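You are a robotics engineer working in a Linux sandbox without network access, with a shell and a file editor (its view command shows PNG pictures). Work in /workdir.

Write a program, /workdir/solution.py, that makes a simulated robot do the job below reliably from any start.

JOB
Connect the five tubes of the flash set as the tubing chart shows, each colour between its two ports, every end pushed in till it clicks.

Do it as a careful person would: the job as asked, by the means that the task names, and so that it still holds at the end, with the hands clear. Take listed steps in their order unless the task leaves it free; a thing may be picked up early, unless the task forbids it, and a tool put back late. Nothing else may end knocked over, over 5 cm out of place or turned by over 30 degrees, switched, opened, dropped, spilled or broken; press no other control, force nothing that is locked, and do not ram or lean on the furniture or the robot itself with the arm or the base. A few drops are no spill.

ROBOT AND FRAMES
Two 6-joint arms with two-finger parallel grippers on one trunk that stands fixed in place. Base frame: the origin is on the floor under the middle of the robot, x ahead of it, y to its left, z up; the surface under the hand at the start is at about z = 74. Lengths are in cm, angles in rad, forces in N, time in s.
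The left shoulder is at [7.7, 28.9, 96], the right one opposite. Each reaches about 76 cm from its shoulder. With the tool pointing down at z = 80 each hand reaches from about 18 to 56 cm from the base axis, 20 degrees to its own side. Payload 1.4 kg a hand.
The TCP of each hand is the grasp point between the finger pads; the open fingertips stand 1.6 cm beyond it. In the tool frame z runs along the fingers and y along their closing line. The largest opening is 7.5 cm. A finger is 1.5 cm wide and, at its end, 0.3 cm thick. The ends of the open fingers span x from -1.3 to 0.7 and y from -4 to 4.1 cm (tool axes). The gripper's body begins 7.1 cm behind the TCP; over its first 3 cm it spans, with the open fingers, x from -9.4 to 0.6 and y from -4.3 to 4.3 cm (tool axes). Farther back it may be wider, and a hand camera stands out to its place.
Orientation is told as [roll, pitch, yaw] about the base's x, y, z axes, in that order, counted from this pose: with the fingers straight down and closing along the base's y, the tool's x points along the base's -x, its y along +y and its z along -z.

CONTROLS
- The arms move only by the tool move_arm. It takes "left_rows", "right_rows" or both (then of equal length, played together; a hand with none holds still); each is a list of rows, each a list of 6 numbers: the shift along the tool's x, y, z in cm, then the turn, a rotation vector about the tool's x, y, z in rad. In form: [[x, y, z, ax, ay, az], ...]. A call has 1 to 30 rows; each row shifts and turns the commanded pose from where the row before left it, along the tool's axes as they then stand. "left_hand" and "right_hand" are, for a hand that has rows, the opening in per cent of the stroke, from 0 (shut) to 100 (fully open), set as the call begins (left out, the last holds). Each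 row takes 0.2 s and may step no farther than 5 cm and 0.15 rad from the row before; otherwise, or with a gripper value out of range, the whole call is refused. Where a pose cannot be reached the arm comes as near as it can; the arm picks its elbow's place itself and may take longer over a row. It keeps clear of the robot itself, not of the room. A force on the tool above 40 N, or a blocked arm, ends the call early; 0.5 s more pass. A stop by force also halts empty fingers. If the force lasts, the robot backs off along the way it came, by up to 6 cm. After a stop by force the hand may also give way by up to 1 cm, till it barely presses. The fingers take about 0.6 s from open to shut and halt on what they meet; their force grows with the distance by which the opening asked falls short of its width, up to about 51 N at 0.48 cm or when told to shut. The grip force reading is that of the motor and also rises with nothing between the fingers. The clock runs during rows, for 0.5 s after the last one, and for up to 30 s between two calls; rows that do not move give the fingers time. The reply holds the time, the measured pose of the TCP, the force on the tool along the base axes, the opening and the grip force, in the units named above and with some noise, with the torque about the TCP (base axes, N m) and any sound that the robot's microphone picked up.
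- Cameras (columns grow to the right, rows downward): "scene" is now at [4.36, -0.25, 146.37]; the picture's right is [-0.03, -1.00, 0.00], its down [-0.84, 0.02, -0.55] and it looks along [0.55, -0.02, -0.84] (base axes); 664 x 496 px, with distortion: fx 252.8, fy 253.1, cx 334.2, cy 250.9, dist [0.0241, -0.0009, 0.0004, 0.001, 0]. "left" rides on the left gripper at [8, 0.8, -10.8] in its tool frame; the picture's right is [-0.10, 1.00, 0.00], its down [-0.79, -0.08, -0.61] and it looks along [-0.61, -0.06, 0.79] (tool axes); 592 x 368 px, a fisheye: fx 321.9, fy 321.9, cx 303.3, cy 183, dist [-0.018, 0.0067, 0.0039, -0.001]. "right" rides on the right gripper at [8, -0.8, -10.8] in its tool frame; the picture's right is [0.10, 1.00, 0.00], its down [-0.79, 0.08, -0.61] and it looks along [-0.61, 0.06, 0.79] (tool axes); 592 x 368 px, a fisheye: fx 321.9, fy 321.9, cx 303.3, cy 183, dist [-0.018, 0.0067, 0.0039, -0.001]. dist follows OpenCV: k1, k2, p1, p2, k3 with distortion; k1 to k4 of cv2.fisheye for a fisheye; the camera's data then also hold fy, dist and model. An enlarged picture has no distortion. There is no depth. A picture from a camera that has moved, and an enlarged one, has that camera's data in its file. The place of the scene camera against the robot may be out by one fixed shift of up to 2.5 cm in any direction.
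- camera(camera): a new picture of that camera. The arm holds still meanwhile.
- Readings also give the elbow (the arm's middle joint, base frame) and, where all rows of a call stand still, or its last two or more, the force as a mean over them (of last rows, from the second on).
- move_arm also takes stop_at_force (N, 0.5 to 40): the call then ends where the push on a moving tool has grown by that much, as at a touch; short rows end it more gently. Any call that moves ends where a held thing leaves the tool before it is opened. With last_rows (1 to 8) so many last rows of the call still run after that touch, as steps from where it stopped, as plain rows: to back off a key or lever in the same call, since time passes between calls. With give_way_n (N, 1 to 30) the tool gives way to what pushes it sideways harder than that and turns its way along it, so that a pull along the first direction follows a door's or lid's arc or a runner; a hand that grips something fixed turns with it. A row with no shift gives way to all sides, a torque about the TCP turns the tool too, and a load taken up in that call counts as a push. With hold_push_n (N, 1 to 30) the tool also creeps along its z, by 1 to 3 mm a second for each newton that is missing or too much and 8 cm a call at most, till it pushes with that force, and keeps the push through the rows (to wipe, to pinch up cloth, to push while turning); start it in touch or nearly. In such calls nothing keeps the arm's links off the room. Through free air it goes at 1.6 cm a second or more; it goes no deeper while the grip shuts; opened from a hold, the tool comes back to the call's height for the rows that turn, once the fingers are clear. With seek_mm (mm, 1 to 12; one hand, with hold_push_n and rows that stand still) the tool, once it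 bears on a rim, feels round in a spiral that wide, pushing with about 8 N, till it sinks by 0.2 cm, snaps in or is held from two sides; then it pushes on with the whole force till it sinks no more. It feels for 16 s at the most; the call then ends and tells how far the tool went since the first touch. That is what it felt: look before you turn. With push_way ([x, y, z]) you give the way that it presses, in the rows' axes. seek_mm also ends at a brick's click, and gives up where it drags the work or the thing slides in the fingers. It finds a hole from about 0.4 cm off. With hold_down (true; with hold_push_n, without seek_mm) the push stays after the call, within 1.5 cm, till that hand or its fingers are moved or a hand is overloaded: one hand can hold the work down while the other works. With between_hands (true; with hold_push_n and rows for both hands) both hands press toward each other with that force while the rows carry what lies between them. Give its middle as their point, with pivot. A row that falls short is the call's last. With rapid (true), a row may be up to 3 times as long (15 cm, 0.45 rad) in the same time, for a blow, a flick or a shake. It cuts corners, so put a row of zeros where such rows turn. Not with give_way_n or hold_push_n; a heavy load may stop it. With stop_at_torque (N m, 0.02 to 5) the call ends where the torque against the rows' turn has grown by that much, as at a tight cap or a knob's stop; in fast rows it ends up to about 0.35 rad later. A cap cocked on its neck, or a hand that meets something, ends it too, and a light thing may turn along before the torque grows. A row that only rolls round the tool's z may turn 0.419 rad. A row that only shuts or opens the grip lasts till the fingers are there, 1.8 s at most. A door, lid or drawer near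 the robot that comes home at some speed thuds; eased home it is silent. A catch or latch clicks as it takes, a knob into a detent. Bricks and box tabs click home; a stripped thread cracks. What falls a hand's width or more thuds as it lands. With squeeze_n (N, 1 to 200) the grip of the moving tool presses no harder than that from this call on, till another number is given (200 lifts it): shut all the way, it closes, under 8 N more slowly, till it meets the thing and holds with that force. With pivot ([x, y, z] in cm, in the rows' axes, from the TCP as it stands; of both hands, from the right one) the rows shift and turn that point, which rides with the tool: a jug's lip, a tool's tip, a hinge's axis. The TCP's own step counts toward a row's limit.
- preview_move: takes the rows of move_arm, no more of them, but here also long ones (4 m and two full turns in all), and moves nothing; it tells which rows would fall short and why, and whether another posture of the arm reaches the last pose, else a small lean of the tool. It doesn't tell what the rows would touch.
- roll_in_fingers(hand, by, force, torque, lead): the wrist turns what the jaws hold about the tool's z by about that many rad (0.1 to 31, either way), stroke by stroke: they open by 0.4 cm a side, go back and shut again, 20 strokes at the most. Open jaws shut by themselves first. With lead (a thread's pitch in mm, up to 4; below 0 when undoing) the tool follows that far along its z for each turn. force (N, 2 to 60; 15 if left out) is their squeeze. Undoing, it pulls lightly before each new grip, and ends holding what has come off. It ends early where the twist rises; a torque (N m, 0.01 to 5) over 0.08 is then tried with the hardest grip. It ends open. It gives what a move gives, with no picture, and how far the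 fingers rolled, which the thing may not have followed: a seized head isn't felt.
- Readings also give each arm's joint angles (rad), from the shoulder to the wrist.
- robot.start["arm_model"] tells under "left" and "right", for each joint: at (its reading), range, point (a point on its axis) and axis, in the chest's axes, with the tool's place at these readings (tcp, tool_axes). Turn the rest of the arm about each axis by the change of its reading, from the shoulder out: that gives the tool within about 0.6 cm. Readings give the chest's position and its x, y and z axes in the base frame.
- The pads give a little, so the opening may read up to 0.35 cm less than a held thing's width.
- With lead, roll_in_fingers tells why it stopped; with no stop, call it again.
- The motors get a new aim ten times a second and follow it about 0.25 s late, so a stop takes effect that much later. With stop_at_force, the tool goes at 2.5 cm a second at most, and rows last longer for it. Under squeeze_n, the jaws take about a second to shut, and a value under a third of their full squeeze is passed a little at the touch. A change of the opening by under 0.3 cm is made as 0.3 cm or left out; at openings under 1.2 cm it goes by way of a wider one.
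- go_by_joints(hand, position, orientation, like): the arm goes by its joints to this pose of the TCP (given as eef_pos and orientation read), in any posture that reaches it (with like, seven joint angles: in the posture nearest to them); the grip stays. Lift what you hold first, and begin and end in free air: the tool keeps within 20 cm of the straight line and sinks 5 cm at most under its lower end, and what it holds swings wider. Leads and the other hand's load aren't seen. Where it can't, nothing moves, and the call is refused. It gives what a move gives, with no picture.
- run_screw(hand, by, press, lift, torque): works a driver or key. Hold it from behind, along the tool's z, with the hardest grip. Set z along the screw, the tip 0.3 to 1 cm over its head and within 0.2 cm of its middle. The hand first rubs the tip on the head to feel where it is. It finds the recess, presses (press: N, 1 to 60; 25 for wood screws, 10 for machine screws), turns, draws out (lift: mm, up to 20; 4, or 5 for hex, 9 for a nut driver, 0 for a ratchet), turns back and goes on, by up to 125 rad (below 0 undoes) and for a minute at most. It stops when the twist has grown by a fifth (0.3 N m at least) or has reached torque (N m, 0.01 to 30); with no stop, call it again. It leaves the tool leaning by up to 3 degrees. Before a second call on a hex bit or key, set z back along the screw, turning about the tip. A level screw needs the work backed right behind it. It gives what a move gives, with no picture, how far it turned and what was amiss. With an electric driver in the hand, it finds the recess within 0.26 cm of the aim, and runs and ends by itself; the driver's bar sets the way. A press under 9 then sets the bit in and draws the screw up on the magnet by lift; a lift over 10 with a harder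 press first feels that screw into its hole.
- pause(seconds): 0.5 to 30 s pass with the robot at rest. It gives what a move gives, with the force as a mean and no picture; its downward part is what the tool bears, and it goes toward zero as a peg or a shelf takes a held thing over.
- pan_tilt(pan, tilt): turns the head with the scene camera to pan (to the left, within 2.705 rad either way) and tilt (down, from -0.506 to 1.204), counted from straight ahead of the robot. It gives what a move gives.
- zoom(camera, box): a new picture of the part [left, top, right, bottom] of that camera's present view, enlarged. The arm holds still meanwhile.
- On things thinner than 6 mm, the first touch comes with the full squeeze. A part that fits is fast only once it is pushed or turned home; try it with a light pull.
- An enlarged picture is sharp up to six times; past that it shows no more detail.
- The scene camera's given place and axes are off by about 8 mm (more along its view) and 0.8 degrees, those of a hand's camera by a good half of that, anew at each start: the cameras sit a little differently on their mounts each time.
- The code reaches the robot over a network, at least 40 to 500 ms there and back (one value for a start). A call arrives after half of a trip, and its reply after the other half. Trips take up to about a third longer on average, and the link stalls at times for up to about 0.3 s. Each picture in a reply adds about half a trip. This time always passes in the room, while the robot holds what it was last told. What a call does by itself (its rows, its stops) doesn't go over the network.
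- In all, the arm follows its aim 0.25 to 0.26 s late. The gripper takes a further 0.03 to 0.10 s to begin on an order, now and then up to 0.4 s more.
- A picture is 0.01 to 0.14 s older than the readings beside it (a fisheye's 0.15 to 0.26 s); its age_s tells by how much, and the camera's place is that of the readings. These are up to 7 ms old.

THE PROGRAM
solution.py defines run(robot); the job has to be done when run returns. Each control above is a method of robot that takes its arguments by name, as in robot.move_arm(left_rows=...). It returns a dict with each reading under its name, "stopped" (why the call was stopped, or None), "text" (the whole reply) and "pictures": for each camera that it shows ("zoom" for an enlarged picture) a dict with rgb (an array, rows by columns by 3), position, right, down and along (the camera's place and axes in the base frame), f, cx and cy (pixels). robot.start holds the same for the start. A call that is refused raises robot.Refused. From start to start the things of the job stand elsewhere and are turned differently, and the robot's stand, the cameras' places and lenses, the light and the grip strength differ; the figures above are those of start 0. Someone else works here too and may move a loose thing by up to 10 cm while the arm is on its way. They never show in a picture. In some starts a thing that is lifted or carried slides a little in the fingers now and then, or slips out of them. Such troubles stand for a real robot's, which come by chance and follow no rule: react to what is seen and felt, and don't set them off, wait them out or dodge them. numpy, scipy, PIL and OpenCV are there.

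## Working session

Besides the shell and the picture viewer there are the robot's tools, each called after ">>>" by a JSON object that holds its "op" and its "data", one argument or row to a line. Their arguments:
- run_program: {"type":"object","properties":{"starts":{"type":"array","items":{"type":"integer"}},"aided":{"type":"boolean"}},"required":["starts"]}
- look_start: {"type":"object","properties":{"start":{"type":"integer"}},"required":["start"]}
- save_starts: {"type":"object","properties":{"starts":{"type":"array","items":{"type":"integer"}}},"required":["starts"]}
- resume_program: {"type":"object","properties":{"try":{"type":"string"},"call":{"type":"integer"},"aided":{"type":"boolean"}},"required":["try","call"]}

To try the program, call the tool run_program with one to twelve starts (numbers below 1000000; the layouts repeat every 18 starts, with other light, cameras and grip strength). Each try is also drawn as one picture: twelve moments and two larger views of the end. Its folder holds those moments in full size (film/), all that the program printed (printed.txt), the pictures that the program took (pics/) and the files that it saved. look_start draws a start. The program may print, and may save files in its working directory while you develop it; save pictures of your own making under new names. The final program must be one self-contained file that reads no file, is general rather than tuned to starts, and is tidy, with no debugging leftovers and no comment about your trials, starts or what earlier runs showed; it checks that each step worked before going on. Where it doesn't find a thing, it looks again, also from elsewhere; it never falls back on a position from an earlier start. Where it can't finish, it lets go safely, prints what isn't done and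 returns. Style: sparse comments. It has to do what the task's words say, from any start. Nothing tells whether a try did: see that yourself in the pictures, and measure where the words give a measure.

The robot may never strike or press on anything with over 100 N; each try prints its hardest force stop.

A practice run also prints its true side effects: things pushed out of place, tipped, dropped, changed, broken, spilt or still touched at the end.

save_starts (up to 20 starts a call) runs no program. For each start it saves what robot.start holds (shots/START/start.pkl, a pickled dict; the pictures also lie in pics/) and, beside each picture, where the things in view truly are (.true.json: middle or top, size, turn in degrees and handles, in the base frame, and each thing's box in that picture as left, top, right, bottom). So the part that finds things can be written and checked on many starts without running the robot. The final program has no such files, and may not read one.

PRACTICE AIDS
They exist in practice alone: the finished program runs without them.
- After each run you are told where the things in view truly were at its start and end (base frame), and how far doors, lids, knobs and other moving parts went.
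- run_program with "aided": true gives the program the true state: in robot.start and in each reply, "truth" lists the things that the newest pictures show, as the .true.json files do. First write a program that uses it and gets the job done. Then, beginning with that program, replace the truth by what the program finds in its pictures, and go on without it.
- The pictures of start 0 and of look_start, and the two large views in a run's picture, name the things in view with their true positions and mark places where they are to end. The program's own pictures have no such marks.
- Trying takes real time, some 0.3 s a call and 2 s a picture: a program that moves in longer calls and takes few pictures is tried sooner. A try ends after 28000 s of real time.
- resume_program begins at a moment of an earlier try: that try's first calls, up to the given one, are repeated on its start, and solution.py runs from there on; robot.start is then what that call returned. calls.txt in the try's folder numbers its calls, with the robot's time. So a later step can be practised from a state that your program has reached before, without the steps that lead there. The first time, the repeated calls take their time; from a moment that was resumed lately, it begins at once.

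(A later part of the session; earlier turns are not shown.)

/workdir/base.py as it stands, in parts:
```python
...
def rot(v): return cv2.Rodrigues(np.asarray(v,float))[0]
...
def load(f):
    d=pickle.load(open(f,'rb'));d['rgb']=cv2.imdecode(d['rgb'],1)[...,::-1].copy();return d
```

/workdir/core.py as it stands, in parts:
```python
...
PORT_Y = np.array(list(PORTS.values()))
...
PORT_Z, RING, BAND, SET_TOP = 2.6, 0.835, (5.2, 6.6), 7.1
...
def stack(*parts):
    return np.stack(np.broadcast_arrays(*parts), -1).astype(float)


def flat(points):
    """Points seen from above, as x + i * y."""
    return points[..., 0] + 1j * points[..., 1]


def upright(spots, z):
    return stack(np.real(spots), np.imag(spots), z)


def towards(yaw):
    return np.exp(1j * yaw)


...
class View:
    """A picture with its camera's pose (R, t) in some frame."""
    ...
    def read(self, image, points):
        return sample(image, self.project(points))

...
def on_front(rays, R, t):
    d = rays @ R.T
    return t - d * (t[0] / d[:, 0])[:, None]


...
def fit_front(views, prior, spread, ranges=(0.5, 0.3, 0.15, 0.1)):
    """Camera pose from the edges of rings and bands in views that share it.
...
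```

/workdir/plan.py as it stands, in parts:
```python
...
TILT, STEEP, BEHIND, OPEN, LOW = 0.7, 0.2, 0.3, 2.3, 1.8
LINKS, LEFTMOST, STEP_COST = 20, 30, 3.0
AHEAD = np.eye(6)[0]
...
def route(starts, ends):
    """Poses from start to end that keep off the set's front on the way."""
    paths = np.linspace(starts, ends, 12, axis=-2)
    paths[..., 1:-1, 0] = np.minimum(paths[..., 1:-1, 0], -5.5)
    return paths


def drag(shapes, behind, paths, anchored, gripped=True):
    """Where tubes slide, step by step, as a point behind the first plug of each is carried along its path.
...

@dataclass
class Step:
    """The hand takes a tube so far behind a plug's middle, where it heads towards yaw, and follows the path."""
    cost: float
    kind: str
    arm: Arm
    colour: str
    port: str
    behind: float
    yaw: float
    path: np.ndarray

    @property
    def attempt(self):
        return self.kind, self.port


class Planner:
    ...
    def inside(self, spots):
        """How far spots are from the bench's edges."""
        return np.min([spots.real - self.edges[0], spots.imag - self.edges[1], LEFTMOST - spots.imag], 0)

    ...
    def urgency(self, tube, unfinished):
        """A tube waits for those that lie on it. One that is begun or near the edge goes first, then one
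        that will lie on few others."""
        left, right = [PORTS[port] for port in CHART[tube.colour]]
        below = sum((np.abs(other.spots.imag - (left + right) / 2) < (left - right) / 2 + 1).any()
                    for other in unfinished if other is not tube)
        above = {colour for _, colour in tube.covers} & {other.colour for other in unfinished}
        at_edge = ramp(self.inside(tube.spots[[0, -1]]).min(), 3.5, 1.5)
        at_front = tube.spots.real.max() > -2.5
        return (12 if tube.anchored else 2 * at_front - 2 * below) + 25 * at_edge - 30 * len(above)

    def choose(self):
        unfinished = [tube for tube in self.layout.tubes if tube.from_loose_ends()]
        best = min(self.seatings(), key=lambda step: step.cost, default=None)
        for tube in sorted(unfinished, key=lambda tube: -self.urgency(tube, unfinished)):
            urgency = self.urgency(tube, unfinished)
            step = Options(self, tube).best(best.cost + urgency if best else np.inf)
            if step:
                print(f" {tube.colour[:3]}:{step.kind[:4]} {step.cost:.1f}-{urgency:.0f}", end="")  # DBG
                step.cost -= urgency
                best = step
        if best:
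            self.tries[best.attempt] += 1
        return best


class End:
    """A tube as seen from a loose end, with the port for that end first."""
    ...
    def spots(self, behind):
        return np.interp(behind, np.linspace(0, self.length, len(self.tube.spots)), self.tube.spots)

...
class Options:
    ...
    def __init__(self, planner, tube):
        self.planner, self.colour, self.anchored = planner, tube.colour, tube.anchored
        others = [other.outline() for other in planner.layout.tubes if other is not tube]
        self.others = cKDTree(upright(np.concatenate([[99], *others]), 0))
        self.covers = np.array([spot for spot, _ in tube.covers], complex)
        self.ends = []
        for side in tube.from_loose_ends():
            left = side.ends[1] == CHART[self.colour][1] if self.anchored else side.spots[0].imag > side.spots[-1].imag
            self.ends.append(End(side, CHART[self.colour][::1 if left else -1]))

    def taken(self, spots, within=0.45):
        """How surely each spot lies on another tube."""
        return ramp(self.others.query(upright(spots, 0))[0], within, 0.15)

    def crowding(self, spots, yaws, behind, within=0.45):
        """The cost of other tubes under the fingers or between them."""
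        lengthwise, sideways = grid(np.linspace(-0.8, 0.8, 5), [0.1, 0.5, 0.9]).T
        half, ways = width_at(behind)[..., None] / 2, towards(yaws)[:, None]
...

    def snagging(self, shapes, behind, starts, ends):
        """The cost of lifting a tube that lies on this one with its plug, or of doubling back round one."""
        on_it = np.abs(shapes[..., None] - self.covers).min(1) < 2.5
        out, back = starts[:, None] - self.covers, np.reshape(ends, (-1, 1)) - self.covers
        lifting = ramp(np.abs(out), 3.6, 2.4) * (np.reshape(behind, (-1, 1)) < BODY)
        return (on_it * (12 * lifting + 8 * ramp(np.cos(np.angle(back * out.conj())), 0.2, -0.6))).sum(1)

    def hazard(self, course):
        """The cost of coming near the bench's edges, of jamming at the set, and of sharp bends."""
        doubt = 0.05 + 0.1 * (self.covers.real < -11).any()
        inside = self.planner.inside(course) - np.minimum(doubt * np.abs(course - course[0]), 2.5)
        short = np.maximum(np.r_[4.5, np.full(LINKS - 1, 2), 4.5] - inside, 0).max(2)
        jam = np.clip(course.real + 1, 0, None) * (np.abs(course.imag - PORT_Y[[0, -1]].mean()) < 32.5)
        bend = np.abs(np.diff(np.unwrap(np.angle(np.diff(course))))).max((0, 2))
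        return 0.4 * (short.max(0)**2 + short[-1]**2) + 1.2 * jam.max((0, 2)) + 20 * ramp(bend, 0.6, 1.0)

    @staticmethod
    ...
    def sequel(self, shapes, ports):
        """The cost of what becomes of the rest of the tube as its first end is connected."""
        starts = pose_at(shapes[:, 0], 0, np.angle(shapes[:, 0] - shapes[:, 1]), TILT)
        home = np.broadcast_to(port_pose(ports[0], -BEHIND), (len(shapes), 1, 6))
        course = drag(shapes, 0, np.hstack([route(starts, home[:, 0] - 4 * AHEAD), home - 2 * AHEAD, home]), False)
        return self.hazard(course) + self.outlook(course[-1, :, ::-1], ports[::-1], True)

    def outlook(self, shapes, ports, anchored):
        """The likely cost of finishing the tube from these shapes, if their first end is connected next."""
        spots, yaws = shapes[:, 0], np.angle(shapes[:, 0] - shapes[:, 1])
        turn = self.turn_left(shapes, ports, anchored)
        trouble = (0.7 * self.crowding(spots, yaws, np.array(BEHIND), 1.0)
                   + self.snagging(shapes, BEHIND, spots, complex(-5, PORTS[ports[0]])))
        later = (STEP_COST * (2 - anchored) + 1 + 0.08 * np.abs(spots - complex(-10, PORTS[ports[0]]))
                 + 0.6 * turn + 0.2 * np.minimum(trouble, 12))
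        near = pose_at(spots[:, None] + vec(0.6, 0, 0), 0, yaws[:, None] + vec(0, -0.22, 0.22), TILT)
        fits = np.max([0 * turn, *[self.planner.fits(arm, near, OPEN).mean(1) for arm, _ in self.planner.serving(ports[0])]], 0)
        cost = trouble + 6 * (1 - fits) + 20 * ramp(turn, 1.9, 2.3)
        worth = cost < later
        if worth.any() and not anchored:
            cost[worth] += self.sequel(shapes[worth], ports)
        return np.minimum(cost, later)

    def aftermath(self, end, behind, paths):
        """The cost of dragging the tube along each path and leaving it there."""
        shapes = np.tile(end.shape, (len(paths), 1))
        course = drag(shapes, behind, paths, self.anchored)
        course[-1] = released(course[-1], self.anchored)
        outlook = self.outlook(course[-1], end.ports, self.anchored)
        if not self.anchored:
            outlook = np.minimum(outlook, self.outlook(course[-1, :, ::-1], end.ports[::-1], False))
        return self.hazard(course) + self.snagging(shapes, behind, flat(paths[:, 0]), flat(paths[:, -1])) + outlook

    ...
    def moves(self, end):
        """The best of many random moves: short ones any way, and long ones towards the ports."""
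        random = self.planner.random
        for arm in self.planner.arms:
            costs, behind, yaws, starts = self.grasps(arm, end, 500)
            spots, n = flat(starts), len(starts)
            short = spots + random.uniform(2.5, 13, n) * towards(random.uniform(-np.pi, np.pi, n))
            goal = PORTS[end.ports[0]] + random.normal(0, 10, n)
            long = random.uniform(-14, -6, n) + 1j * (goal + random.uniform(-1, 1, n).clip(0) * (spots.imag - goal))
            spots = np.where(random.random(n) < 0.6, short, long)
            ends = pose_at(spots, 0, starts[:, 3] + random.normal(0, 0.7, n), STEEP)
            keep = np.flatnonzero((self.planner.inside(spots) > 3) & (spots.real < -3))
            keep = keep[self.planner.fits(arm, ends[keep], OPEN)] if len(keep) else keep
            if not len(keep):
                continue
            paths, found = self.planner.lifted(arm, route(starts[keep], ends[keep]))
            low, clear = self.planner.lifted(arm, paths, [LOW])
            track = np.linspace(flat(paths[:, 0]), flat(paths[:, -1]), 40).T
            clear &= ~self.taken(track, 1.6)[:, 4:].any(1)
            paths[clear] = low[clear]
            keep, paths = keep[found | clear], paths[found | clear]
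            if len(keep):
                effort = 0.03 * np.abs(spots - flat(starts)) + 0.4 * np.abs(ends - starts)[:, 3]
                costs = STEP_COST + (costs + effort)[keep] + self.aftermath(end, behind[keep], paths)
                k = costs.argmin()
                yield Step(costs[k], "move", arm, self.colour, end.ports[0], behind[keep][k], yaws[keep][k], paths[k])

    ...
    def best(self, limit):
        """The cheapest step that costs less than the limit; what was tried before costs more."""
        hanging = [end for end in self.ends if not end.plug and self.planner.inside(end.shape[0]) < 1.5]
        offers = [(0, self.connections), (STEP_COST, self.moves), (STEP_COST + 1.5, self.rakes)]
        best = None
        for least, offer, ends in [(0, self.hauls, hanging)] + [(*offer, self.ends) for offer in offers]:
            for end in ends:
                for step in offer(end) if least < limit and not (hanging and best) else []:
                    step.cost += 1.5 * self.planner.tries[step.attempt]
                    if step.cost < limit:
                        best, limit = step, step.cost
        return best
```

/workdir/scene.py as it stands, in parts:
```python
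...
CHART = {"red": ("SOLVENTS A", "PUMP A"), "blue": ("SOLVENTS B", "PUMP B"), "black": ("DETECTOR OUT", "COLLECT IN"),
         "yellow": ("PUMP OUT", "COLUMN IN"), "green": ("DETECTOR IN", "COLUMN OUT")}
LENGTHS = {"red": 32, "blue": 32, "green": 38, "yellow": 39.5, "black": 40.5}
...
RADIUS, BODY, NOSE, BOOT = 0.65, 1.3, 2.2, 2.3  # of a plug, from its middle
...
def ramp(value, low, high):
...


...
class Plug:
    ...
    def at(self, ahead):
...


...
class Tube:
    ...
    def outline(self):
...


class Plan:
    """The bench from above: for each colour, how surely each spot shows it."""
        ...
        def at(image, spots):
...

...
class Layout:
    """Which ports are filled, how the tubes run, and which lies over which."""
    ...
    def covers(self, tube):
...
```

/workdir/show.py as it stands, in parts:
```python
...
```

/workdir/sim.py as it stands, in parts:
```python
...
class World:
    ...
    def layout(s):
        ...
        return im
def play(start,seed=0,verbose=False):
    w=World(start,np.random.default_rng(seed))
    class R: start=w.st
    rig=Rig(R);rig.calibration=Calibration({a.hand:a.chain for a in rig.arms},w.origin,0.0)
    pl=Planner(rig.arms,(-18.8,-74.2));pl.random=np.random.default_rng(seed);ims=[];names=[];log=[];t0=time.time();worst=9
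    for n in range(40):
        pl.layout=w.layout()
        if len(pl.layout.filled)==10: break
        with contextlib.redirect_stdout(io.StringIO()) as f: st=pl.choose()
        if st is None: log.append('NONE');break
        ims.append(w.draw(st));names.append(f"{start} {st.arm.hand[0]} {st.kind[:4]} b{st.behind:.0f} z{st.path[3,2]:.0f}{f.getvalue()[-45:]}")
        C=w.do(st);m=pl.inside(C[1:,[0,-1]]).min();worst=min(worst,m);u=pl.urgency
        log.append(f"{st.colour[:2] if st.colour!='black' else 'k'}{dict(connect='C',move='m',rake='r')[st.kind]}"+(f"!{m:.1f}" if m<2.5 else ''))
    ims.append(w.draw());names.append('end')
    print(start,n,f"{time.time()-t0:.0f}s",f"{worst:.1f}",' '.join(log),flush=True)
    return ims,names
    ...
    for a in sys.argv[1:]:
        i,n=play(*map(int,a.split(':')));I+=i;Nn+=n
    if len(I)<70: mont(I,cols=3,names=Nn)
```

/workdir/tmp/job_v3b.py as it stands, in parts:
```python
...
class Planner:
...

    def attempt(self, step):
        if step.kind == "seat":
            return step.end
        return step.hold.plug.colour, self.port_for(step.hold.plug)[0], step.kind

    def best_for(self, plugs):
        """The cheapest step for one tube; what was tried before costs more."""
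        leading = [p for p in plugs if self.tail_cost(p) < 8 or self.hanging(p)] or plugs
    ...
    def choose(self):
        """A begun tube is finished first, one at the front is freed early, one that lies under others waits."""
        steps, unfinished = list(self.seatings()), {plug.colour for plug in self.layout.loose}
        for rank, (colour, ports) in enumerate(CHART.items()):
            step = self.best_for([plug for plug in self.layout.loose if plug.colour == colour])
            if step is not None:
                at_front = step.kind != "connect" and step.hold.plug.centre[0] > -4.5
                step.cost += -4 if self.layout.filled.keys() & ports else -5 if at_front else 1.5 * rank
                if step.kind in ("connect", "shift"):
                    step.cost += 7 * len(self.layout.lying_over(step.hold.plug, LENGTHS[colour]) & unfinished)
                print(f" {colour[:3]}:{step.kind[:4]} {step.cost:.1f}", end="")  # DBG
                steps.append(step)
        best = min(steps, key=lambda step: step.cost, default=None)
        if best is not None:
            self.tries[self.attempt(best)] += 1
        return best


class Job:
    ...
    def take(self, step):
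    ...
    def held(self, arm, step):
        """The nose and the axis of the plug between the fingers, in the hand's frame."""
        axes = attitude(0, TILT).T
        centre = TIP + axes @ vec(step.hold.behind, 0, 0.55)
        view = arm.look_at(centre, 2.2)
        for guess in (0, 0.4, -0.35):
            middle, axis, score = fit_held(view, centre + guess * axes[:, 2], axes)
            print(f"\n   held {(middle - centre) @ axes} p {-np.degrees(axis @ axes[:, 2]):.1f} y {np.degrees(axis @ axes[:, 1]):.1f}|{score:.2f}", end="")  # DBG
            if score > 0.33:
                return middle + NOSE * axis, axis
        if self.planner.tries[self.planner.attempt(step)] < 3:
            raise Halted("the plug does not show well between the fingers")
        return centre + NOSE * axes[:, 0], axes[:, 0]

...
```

View /workdir/tmp/m.png

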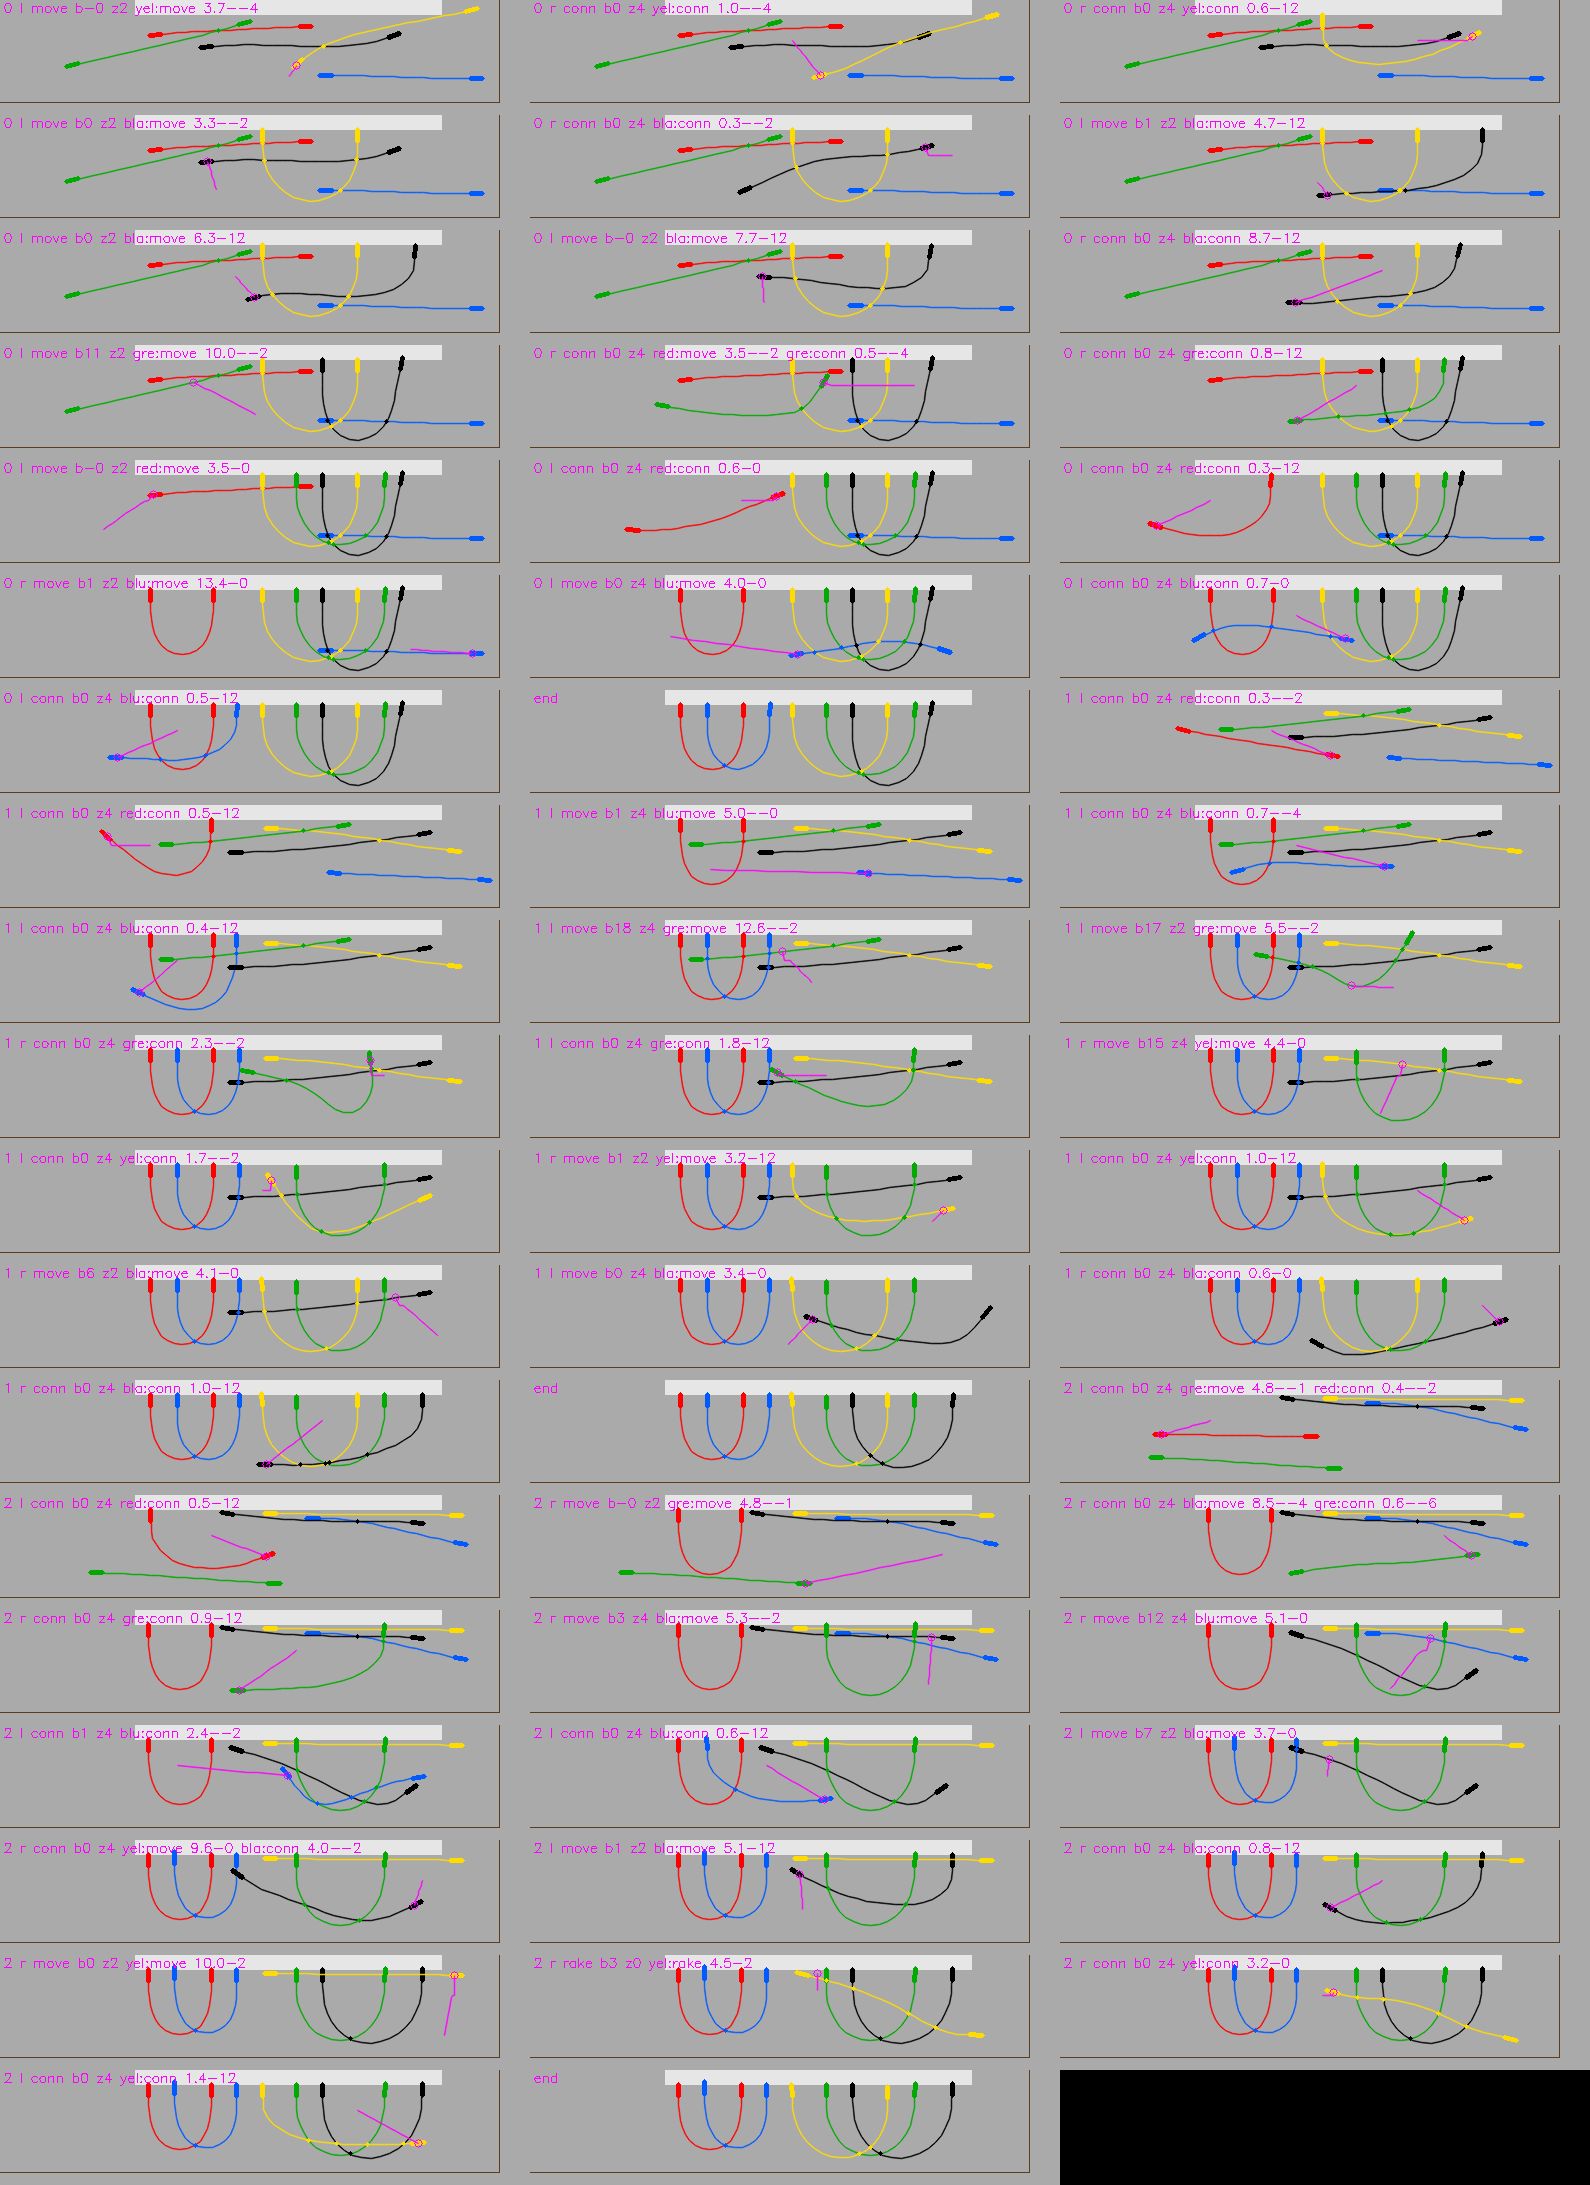

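```bash
cd /workdir; python - <<'E'
s=open('plan.py').read()
def rep(a,b):
    global s
    assert s.count(a)==1,(a,s.count(a));s=s.replace(a,b)
rep('''@dataclass
class Step:''','''def burial(colour, spots):
    """How badly a tube would be caught under the finished arc of this colour: worst where the arc lies low."""
    left, right = [PORTS[port] for port in CHART[colour]]
    radius = (left - right) / 2
    legs = (LENGTHS[colour] - np.pi * radius) / 2 + 1
    on_arc = np.abs(np.hypot(np.minimum(spots.real + legs, 0), spots.imag - right - radius) - radius) < 1.3
    return (on_arc * (1.5 + 10 * ramp(spots.real, -8, -14)**2)).max()


@dataclass
class Step:''')
rep('''        left, right = [PORTS[port] for port in CHART[tube.colour]]
        below = sum((np.abs(other.spots.imag - (left + right) / 2) < (left - right) / 2 + 1).any()
                    for other in unfinished if other is not tube)
''','''        below = sum(burial(tube.colour, other.spots) for other in unfinished if other is not tube)
''')
rep("2 * at_front - 2 * below) + 25 * at_edge - 30 * len(above)","3 * at_front - below) + 25 * at_edge - 40 * len(above)")
rep("that will lie on few others","that will bury few others")
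rep('''        others = [other.outline() for other in planner.layout.tubes if other is not tube]
        self.others = cKDTree(upright(np.concatenate([[99], *others]), 0))
        self.covers = np.array([spot for spot, _ in tube.covers], complex)
''','''        others = {other.colour: other for other in planner.layout.tubes if other is not tube}
        self.others = cKDTree(upright(np.concatenate([[99], *[other.outline() for other in others.values()]]), 0))
        self.covers = np.full((1, 17), 99j)
        for spot, colour in tube.covers:
            line = others[colour].spots
            self.covers = np.vstack([self.covers, line.take(np.abs(line - spot).argmin() + np.arange(-16, 17, 2), mode="clip")])
''')
rep('''        on_it = np.abs(shapes[..., None] - self.covers).min(1) < 2.5
        out, back = starts[:, None] - self.covers, np.reshape(ends, (-1, 1)) - self.covers
        lifting = ramp(np.abs(out), 3.6, 2.4) * (np.reshape(behind, (-1, 1)) < BODY)
        return (on_it * (12 * lifting + 8 * ramp(np.cos(np.angle(back * out.conj())), 0.2, -0.6))).sum(1)
''','''        nosed = np.c_[shapes[:, 0] + BODY * towards(np.angle(shapes[:, 0] - shapes[:, 1])), shapes]
        apart = np.abs(nosed[..., None, None] - self.covers).min(1)
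        crossings = self.covers[np.arange(len(self.covers)), apart.argmin(-1)]
        out, back = starts[:, None] - crossings, np.reshape(ends, (-1, 1)) - crossings
        lifting = ramp(np.abs(out), 3.6, 2.4) * (np.reshape(behind, (-1, 1)) < BODY)
        doubling = ramp(np.cos(np.angle(back * out.conj())), 0.2, -0.6)
        return (ramp(apart.min(-1), 1.8, 1.2) * (12 * lifting + 8 * doubling)).sum(1)
''')
rep('''    def hazard(self, course):
        """The cost of coming near the bench's edges, of jamming at the set, and of sharp bends."""
        doubt = 0.05 + 0.1 * (self.covers.real < -11).any()
''','''    def hazard(self, course, paths):
        """The cost of coming near the bench's edges, of running into the set or other tubes, and of sharp bends."""
        doubt = 0.05 + 0.1 * (self.covers[:, 8].real < -11).any()
''')
rep('''        return 0.4 * (short.max(0)**2 + short[-1]**2) + 1.2 * jam.max((0, 2)) + 20 * ramp(bend, 0.6, 1.0)
''','''        slides = np.diff(course, axis=0) * towards(-np.angle(np.gradient(course[1:], axis=2)))
        slides *= ramp(np.abs(course - flat(paths).T[..., None])[1:], 4, 9)
        sweeps = np.abs(slides.imag)
        sweeps[..., [0, -1]] = 2 * sweeps[..., [0, -1]] + 2 * np.maximum(slides.real[..., [0, -1]] * (-1, 1), 0)
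        rubbing = 0.3 * (sweeps * self.taken(course[1:], 1.1)).sum((0, 2)) + 0.03 * sweeps[..., [0, -1]].sum((0, 2))
        return 0.4 * (short.max(0)**2 + short[-1]**2) + 1.2 * jam.max((0, 2)) + 20 * ramp(bend, 0.6, 1.0) + rubbing
''')
rep('''        course = drag(shapes, 0, np.hstack([route(starts, home[:, 0] - 4 * AHEAD), home - 2 * AHEAD, home]), False)
        return self.hazard(course) +''','''        paths = np.hstack([route(starts, home[:, 0] - 4 * AHEAD), home - 2 * AHEAD, home])
        course = drag(shapes, 0, paths, False)
        return self.hazard(course, paths) +''')
rep('''        trouble = (0.7 * self.crowding(spots, yaws, np.array(BEHIND), 1.0)
                   + self.snagging(shapes, BEHIND, spots, complex(-5, PORTS[ports[0]])))
        later = (STEP_COST * (2 - anchored) + 1 + 0.08 * np.abs(spots - complex(-10, PORTS[ports[0]]))
                 + 0.6 * turn + 0.2 * np.minimum(trouble, 12))
''','''        crowding = 0.7 * self.crowding(spots, yaws, np.array(BEHIND), 1.0)
        snagging = self.snagging(shapes, BEHIND, spots, complex(-5, PORTS[ports[0]]))
        later = (STEP_COST * (2 - anchored) + 2 + 0.1 * np.abs(spots - complex(-10, PORTS[ports[0]]))
                 + 0.6 * turn + 0.2 * crowding + (0.6 if anchored else 0.2) * snagging)
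''')
rep("cost = trouble + 6 * (1 - fits)","cost = crowding + snagging + 9 * (1 - fits)**2 + 9 * (fits == 0)")
rep('''        return self.hazard(course) + self.snagging(shapes, behind, flat(paths[:, 0]), flat(paths[:, -1])) + outlook''','''        return self.hazard(course, paths) + self.snagging(shapes, behind, *flat(paths[:, [0, -1]]).T) + outlook''')
open('plan.py','w').write(s)
E
export OMP_NUM_THREADS=1 OPENBLAS_NUM_THREADS=1; (python sim.py 0 1 2 3 4 5 6 7 8 > tmp/a.txt 2>&1 & python sim.py 9 10 11 12 13 14 15 16 17 > tmp/b.txt 2>&1; wait); cat tmp/a.txt tmp/b.txt
```

```text
0 18 24s 5.2 blm blC blC yem yeC yem yeC km kC kC grm grm grm grC grC rem reC reC
1 24 35s 4.2 reC reC blm blC blC grm grr grm grm grC grC yem yem yem yeC yeC km km km km km km kC kC
2 18 25s 3.2 grm reC reC grC grC km kC km kC blm blm blC blC yem yer yem yeC yeC
3 24 49s 2.3 yeC!2.3 yeC rer rem reC reC grm grC grC blm blC blm blC km km km km km km km km km kC kC
4 15 28s 3.2 reC reC yeC yeC grm grC grC blm blm blC blC km km kC kC
5 21 49s 4.1 grC grC rem reC reC blm blC blC yem yer yem yem yeC yeC km km km km km kC kC
6 15 24s 3.8 yeC yeC blm km km kC kC blC blC grm grm reC reC grC grC
7 25 36s 3.2 blm grm grC grC blC blC rem reC reC yem yem yeC yem yeC km km km km km km km km km kC kC
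8 39 75s 5.1 reC reC yem yeC yem yeC grm grC grC km km km km km km km km km km km km km km km km km km km km km km kC km kC blm blm blm blm blm blm
9 16 41s 3.5 yem yeC yeC rem reC reC km kC kC blm blC blm blC grm grC grC
10 15 23s 4.7 reC reC kC kC yem yem yeC yeC blm blC blC grm grm grC grC
11 16 32s 3.3 rem reC reC blm blC blm blC yeC yeC km kC kC grm grm grC grC
12 39 83s 4.6 km reC reC kC kC grm grC grC yem yer yem yem yem yem yem yem yem yem yem yem yem yem yem yem yem yem yem yem yem yem yem yem yem yem yem yeC blm blm blC blC
13 19 48s 5.2 rem grC grC reC reC blm blC blC yem yem yeC yeC km km km km km kC kC
14 24 47s 4.2 grm rem reC reC grC grC yem yer yem yeC yeC km km km blm blr blm blC blC km km km kC kC
15 20 21s 3.0 yem yeC yeC reC reC km kC kC grm grm blm blC blC grm grm grm grm grm grC grC
16 18 24s 2.8 reC reC grm grC grC blm blC blC yem yem yeC yeC kr km km kC km kC
17 19 26s 2.2 yem!2.2 reC reC blm blC blC km kC kC yer yem yer yem yeC yeC grm grm grC grC
```

```bash
cd /workdir; python - <<'E'
s=open('sim.py').read()
s=s.replace("i,n=play(*map(int,a.split(':')));I+=i;Nn+=n","a=[int(v) for v in a.split(':')];i,n=play(*a[:2]);k=slice(*a[2:]) if a[2:] else slice(None);I+=i[k];Nn+=n[k]").replace("for n in range(40):","for n in range(min(40,stop)):").replace("def play(start,seed=0,verbose=False):","def play(start,seed=0,stop=40):").replace("play(*a[:2])","play(*a[:2],*a[3:4])")
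open('sim.py','w').write(s)
E
export OMP_NUM_THREADS=1 OPENBLAS_NUM_THREADS=1; python sim.py 8:0:7:16 12:0:7:16 3:0:13:22
```

```text
8 15 30s 7.8 reC reC yem yeC yem yeC grm grC grC km km km km km km km
12 15 25s 4.6 km reC reC kC kC grm grC grC yem yer yem yem yem yem yem yem
3 21 49s 2.3 yeC!2.3 yeC rer rem reC reC grm grC grC blm blC blm blC km km km km km km km km km
```

View /workdir/tmp/m.png

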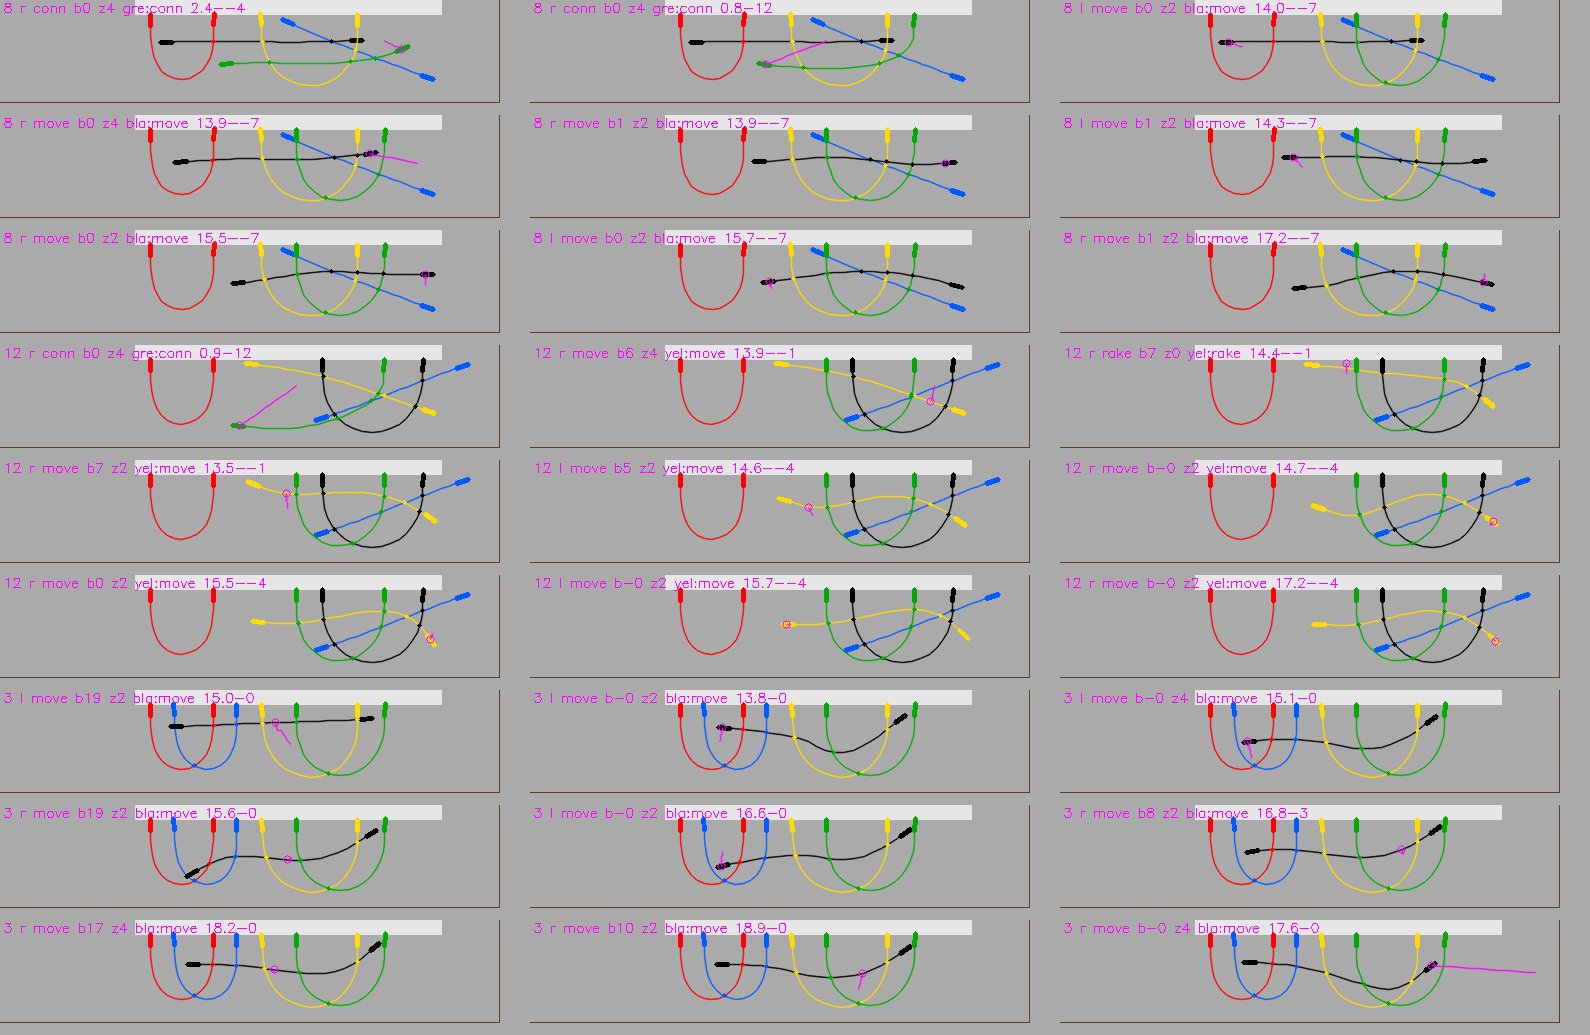

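```bash
cd /workdir; python - <<'E'
s=open('plan.py').read()
def rep(a,b):
    global s
    assert s.count(a)==1,(a,s.count(a));s=s.replace(a,b)
rep('''        later = (STEP_COST * (2 - anchored) + 2 + 0.1 * np.abs(spots - complex(-10, PORTS[ports[0]]))
                 + 0.6 * turn + 0.2 * crowding + (0.6 if anchored else 0.2) * snagging)
''','''        later = (STEP_COST + 2 + self.dithering + 0.1 * np.abs(spots - complex(-10, PORTS[ports[0]]))
                 + 0.6 * turn + 0.2 * crowding + 0.5 * snagging)
        if not anchored:
            later += STEP_COST + 0.5 * self.snagging(shapes[:, ::-1], BOOT, shapes[:, -1], complex(-5, PORTS[ports[1]]))
''')
rep('''            self.ends.append(End(side, CHART[self.colour][::1 if left else -1]))
''','''            self.ends.append(End(side, CHART[self.colour][::1 if left else -1]))
        self.dithering = 1.5 * planner.tries["move", self.colour, self.anchored]
''')
rep("(12 * lifting + 8 * doubling)","(0.4 + 12 * lifting + 8 * doubling)")
rep('''            keep = np.flatnonzero((self.planner.inside(spots) > 3) & (spots.real < -3))''','''            way = np.abs(spots - flat(starts))
            keep = np.flatnonzero((self.planner.inside(spots) > 3) & (spots.real < -3) & (way > 2.5))''')
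rep("effort = 0.03 * np.abs(spots - flat(starts)) +","effort = 0.03 * way +")
rep('''    path: np.ndarray

    @property
    def attempt(self):
        return self.kind, self.port
''','''    path: np.ndarray
''')
rep('''            self.tries[best.attempt] += 1''','''            self.tries[self.attempt(best)] += 1''')
rep('''    def choose(self):''','''    def attempt(self, step):
        """What counts as trying the same thing again."""
        if step.kind in ("connect", "seat"):
            return step.kind, step.port
        return step.kind, step.colour, any(port in self.layout.filled for port in CHART[step.colour])

    def choose(self):''')
rep("self.planner.tries[step.attempt]","self.planner.tries[self.planner.attempt(step)]")
open('plan.py','w').write(s)
E
export OMP_NUM_THREADS=1 OPENBLAS_NUM_THREADS=1; (python sim.py 0 1 2 3 4 5 6 7 8 > tmp/a.txt 2>&1 & python sim.py 9 10 11 12 13 14 15 16 17 > tmp/b.txt 2>&1; wait); cat tmp/a.txt tmp/b.txt
```

```text
0 18 35s 5.2 blm blC blC yem yeC yem yeC km kC kC grm grm rem reC reC grm grC grC
1 17 25s 4.2 reC reC blm blC blC grm grm grC grC yem yem yeC yeC km km kC kC
2 22 34s 3.2 grm reC reC grC grC yer yem yem yem yer yem yeC yeC km km km kC kC blm blm blC blC
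3 19 42s 2.3 yeC!2.3 yeC rer rem reC reC grm grC grC blm blC blm blC km km kC km km kC
4 15 31s 3.2 reC reC yeC yeC grm grC grC blm blm blC blC km km kC kC
5 17 34s 4.3 grC grC rem reC reC blm blC blC yem yem yeC yem yeC km km kC kC
6 14 25s 3.9 yeC yeC blm km km kC kC blC blC grm reC reC grC grC
7 17 27s 2.1 blm grm grC grC blC blC rem reC reC yem yeC!2.1 yem!2.2 yeC km km kC kC
8 18 24s 3.5 reC reC yem yeC yem yeC grm grC grC km blm blm blC blC km km kC kC
9 17 37s 3.2 yem yeC yeC rem reC reC blm grm grC grC blm blC blC km km kC kC
10 15 18s 4.5 reC reC kC kC yem yem yeC yeC blm blC blC grm grm grC grC
11 15 28s 3.2 rem reC reC blm blC blm blC yeC yeC grm grC grC km kC kC
12 15 29s 4.6 km reC reC kC kC grm grC grC yem blm blC blC yem yeC yeC
13 16 37s 4.7 rem grC grC reC reC blm blC blC yem yeC yem yeC km km kC kC
14 19 35s 3.8 grm rem reC reC grC grC yem yem yeC yeC km km km kC kC blm blm blC blC
15 16 20s 3.0 yem yeC yeC reC reC km kC kC grm grm grC grC blm blm blC blC
16 16 22s 2.8 reC reC grm grC grC blm blC blC yem yeC yeC kr km km kC kC
17 19 34s 2.2 yem!2.2 reC reC blm blC blC km kC kC grm grC grC yem yem yem yem yem yeC yeC
```

```bash
cd /workdir; cat > t33.py <<'E'
import sys,glob,pickle,types
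import scene
sys.modules['job']=types.SimpleNamespace(Hold=type('Hold',(),{}))
from scene import *
from base import load
np.set_printoptions(precision=3,suppress=True,linewidth=200)
for run in ('012_start0','012_start1'):
    fs=sorted(glob.glob(f'runs/{run}/k/*look_elsewhere*'));st=pickle.load(open(f'runs/{run}/start.pkl','rb'))
    before=View(st['pictures']['scene']);d0=load(fs[0]);pose0=d0['scene_pose'];yaw=d0['x'][3];T=rot(-yaw*Z)
    for i in range(0,len(fs),4):
        ds=[load(f) for f in fs[i:i+4]];new=View(ds[0])
        R=T@new.R@before.R.T@T.T@pose0[0];t=pose0[1]+T@(new.t-before.t)
        prior=new.at(R,t);vs=[View(d).at(R,t) for d in ds[1:]]
        out=[]
        for rg in ((0.5,0.3,0.15,0.1),(1.2,0.8,0.5,0.3,0.15,0.1)):
            R1,t1,inf,n=fit_front(vs,prior,(0.3,0.015),rg)
            P=stack(0,PORT_Y[[0,5,9]],PORT_Z);rays=(P-t1)@R1
            L=Layout(Plan([v.at(R1,t1) for v in vs],(-22,-78),(10,36)),(-18.8,-74.2),d0['filled'])
            out.append(f"{n} {(on_front(rays,R,t)-P)[:,1:].ravel()} {len(L.filled)}/{len(d0['filled'])}")
        print(run,ds[0]['read'].get('head pan, tilt'),*out)
E
python t33.py
```

```text
012_start0 [-0.002, 0.998] 310 [0.036 0.022 0.047 0.022 0.046 0.022] 6/6 309 [0.037 0.019 0.048 0.02  0.045 0.02 ] 6/6
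012_start0 [0.298, 0.948] 316 [-0.025  0.337  0.118  0.352  0.241  0.364] 6/6 300 [-0.026  0.331  0.119  0.351  0.24   0.368] 6/6
012_start0 [-0.3, 0.948] 326 [-0.016 -0.368 -0.153 -0.305 -0.293 -0.25 ] 6/6 323 [-0.017 -0.37  -0.154 -0.306 -0.292 -0.251] 6/6
012_start0 [-0.002, 0.798] 294 [-0.438 -0.03  -0.402  0.122 -0.4    0.254] 6/6 286 [-0.433 -0.032 -0.403  0.123 -0.399  0.257] 6/6
012_start1 [0.0, 0.998] 269 [0.085 0.15  0.097 0.082 0.118 0.023] 8/8 274 [0.083 0.149 0.096 0.083 0.118 0.026] 8/8
012_start1 [0.3, 0.948] 250 [ 0.166 -0.347  0.011 -0.385 -0.127 -0.418] 8/8 242 [ 0.165 -0.343  0.014 -0.385 -0.131 -0.421] 8/8
012_start1 [-0.3, 0.948] 208 [-0.238  0.462 -0.06   0.448  0.096  0.435] 8/8 206 [-0.239  0.463 -0.06   0.451  0.1    0.441] 8/8
```

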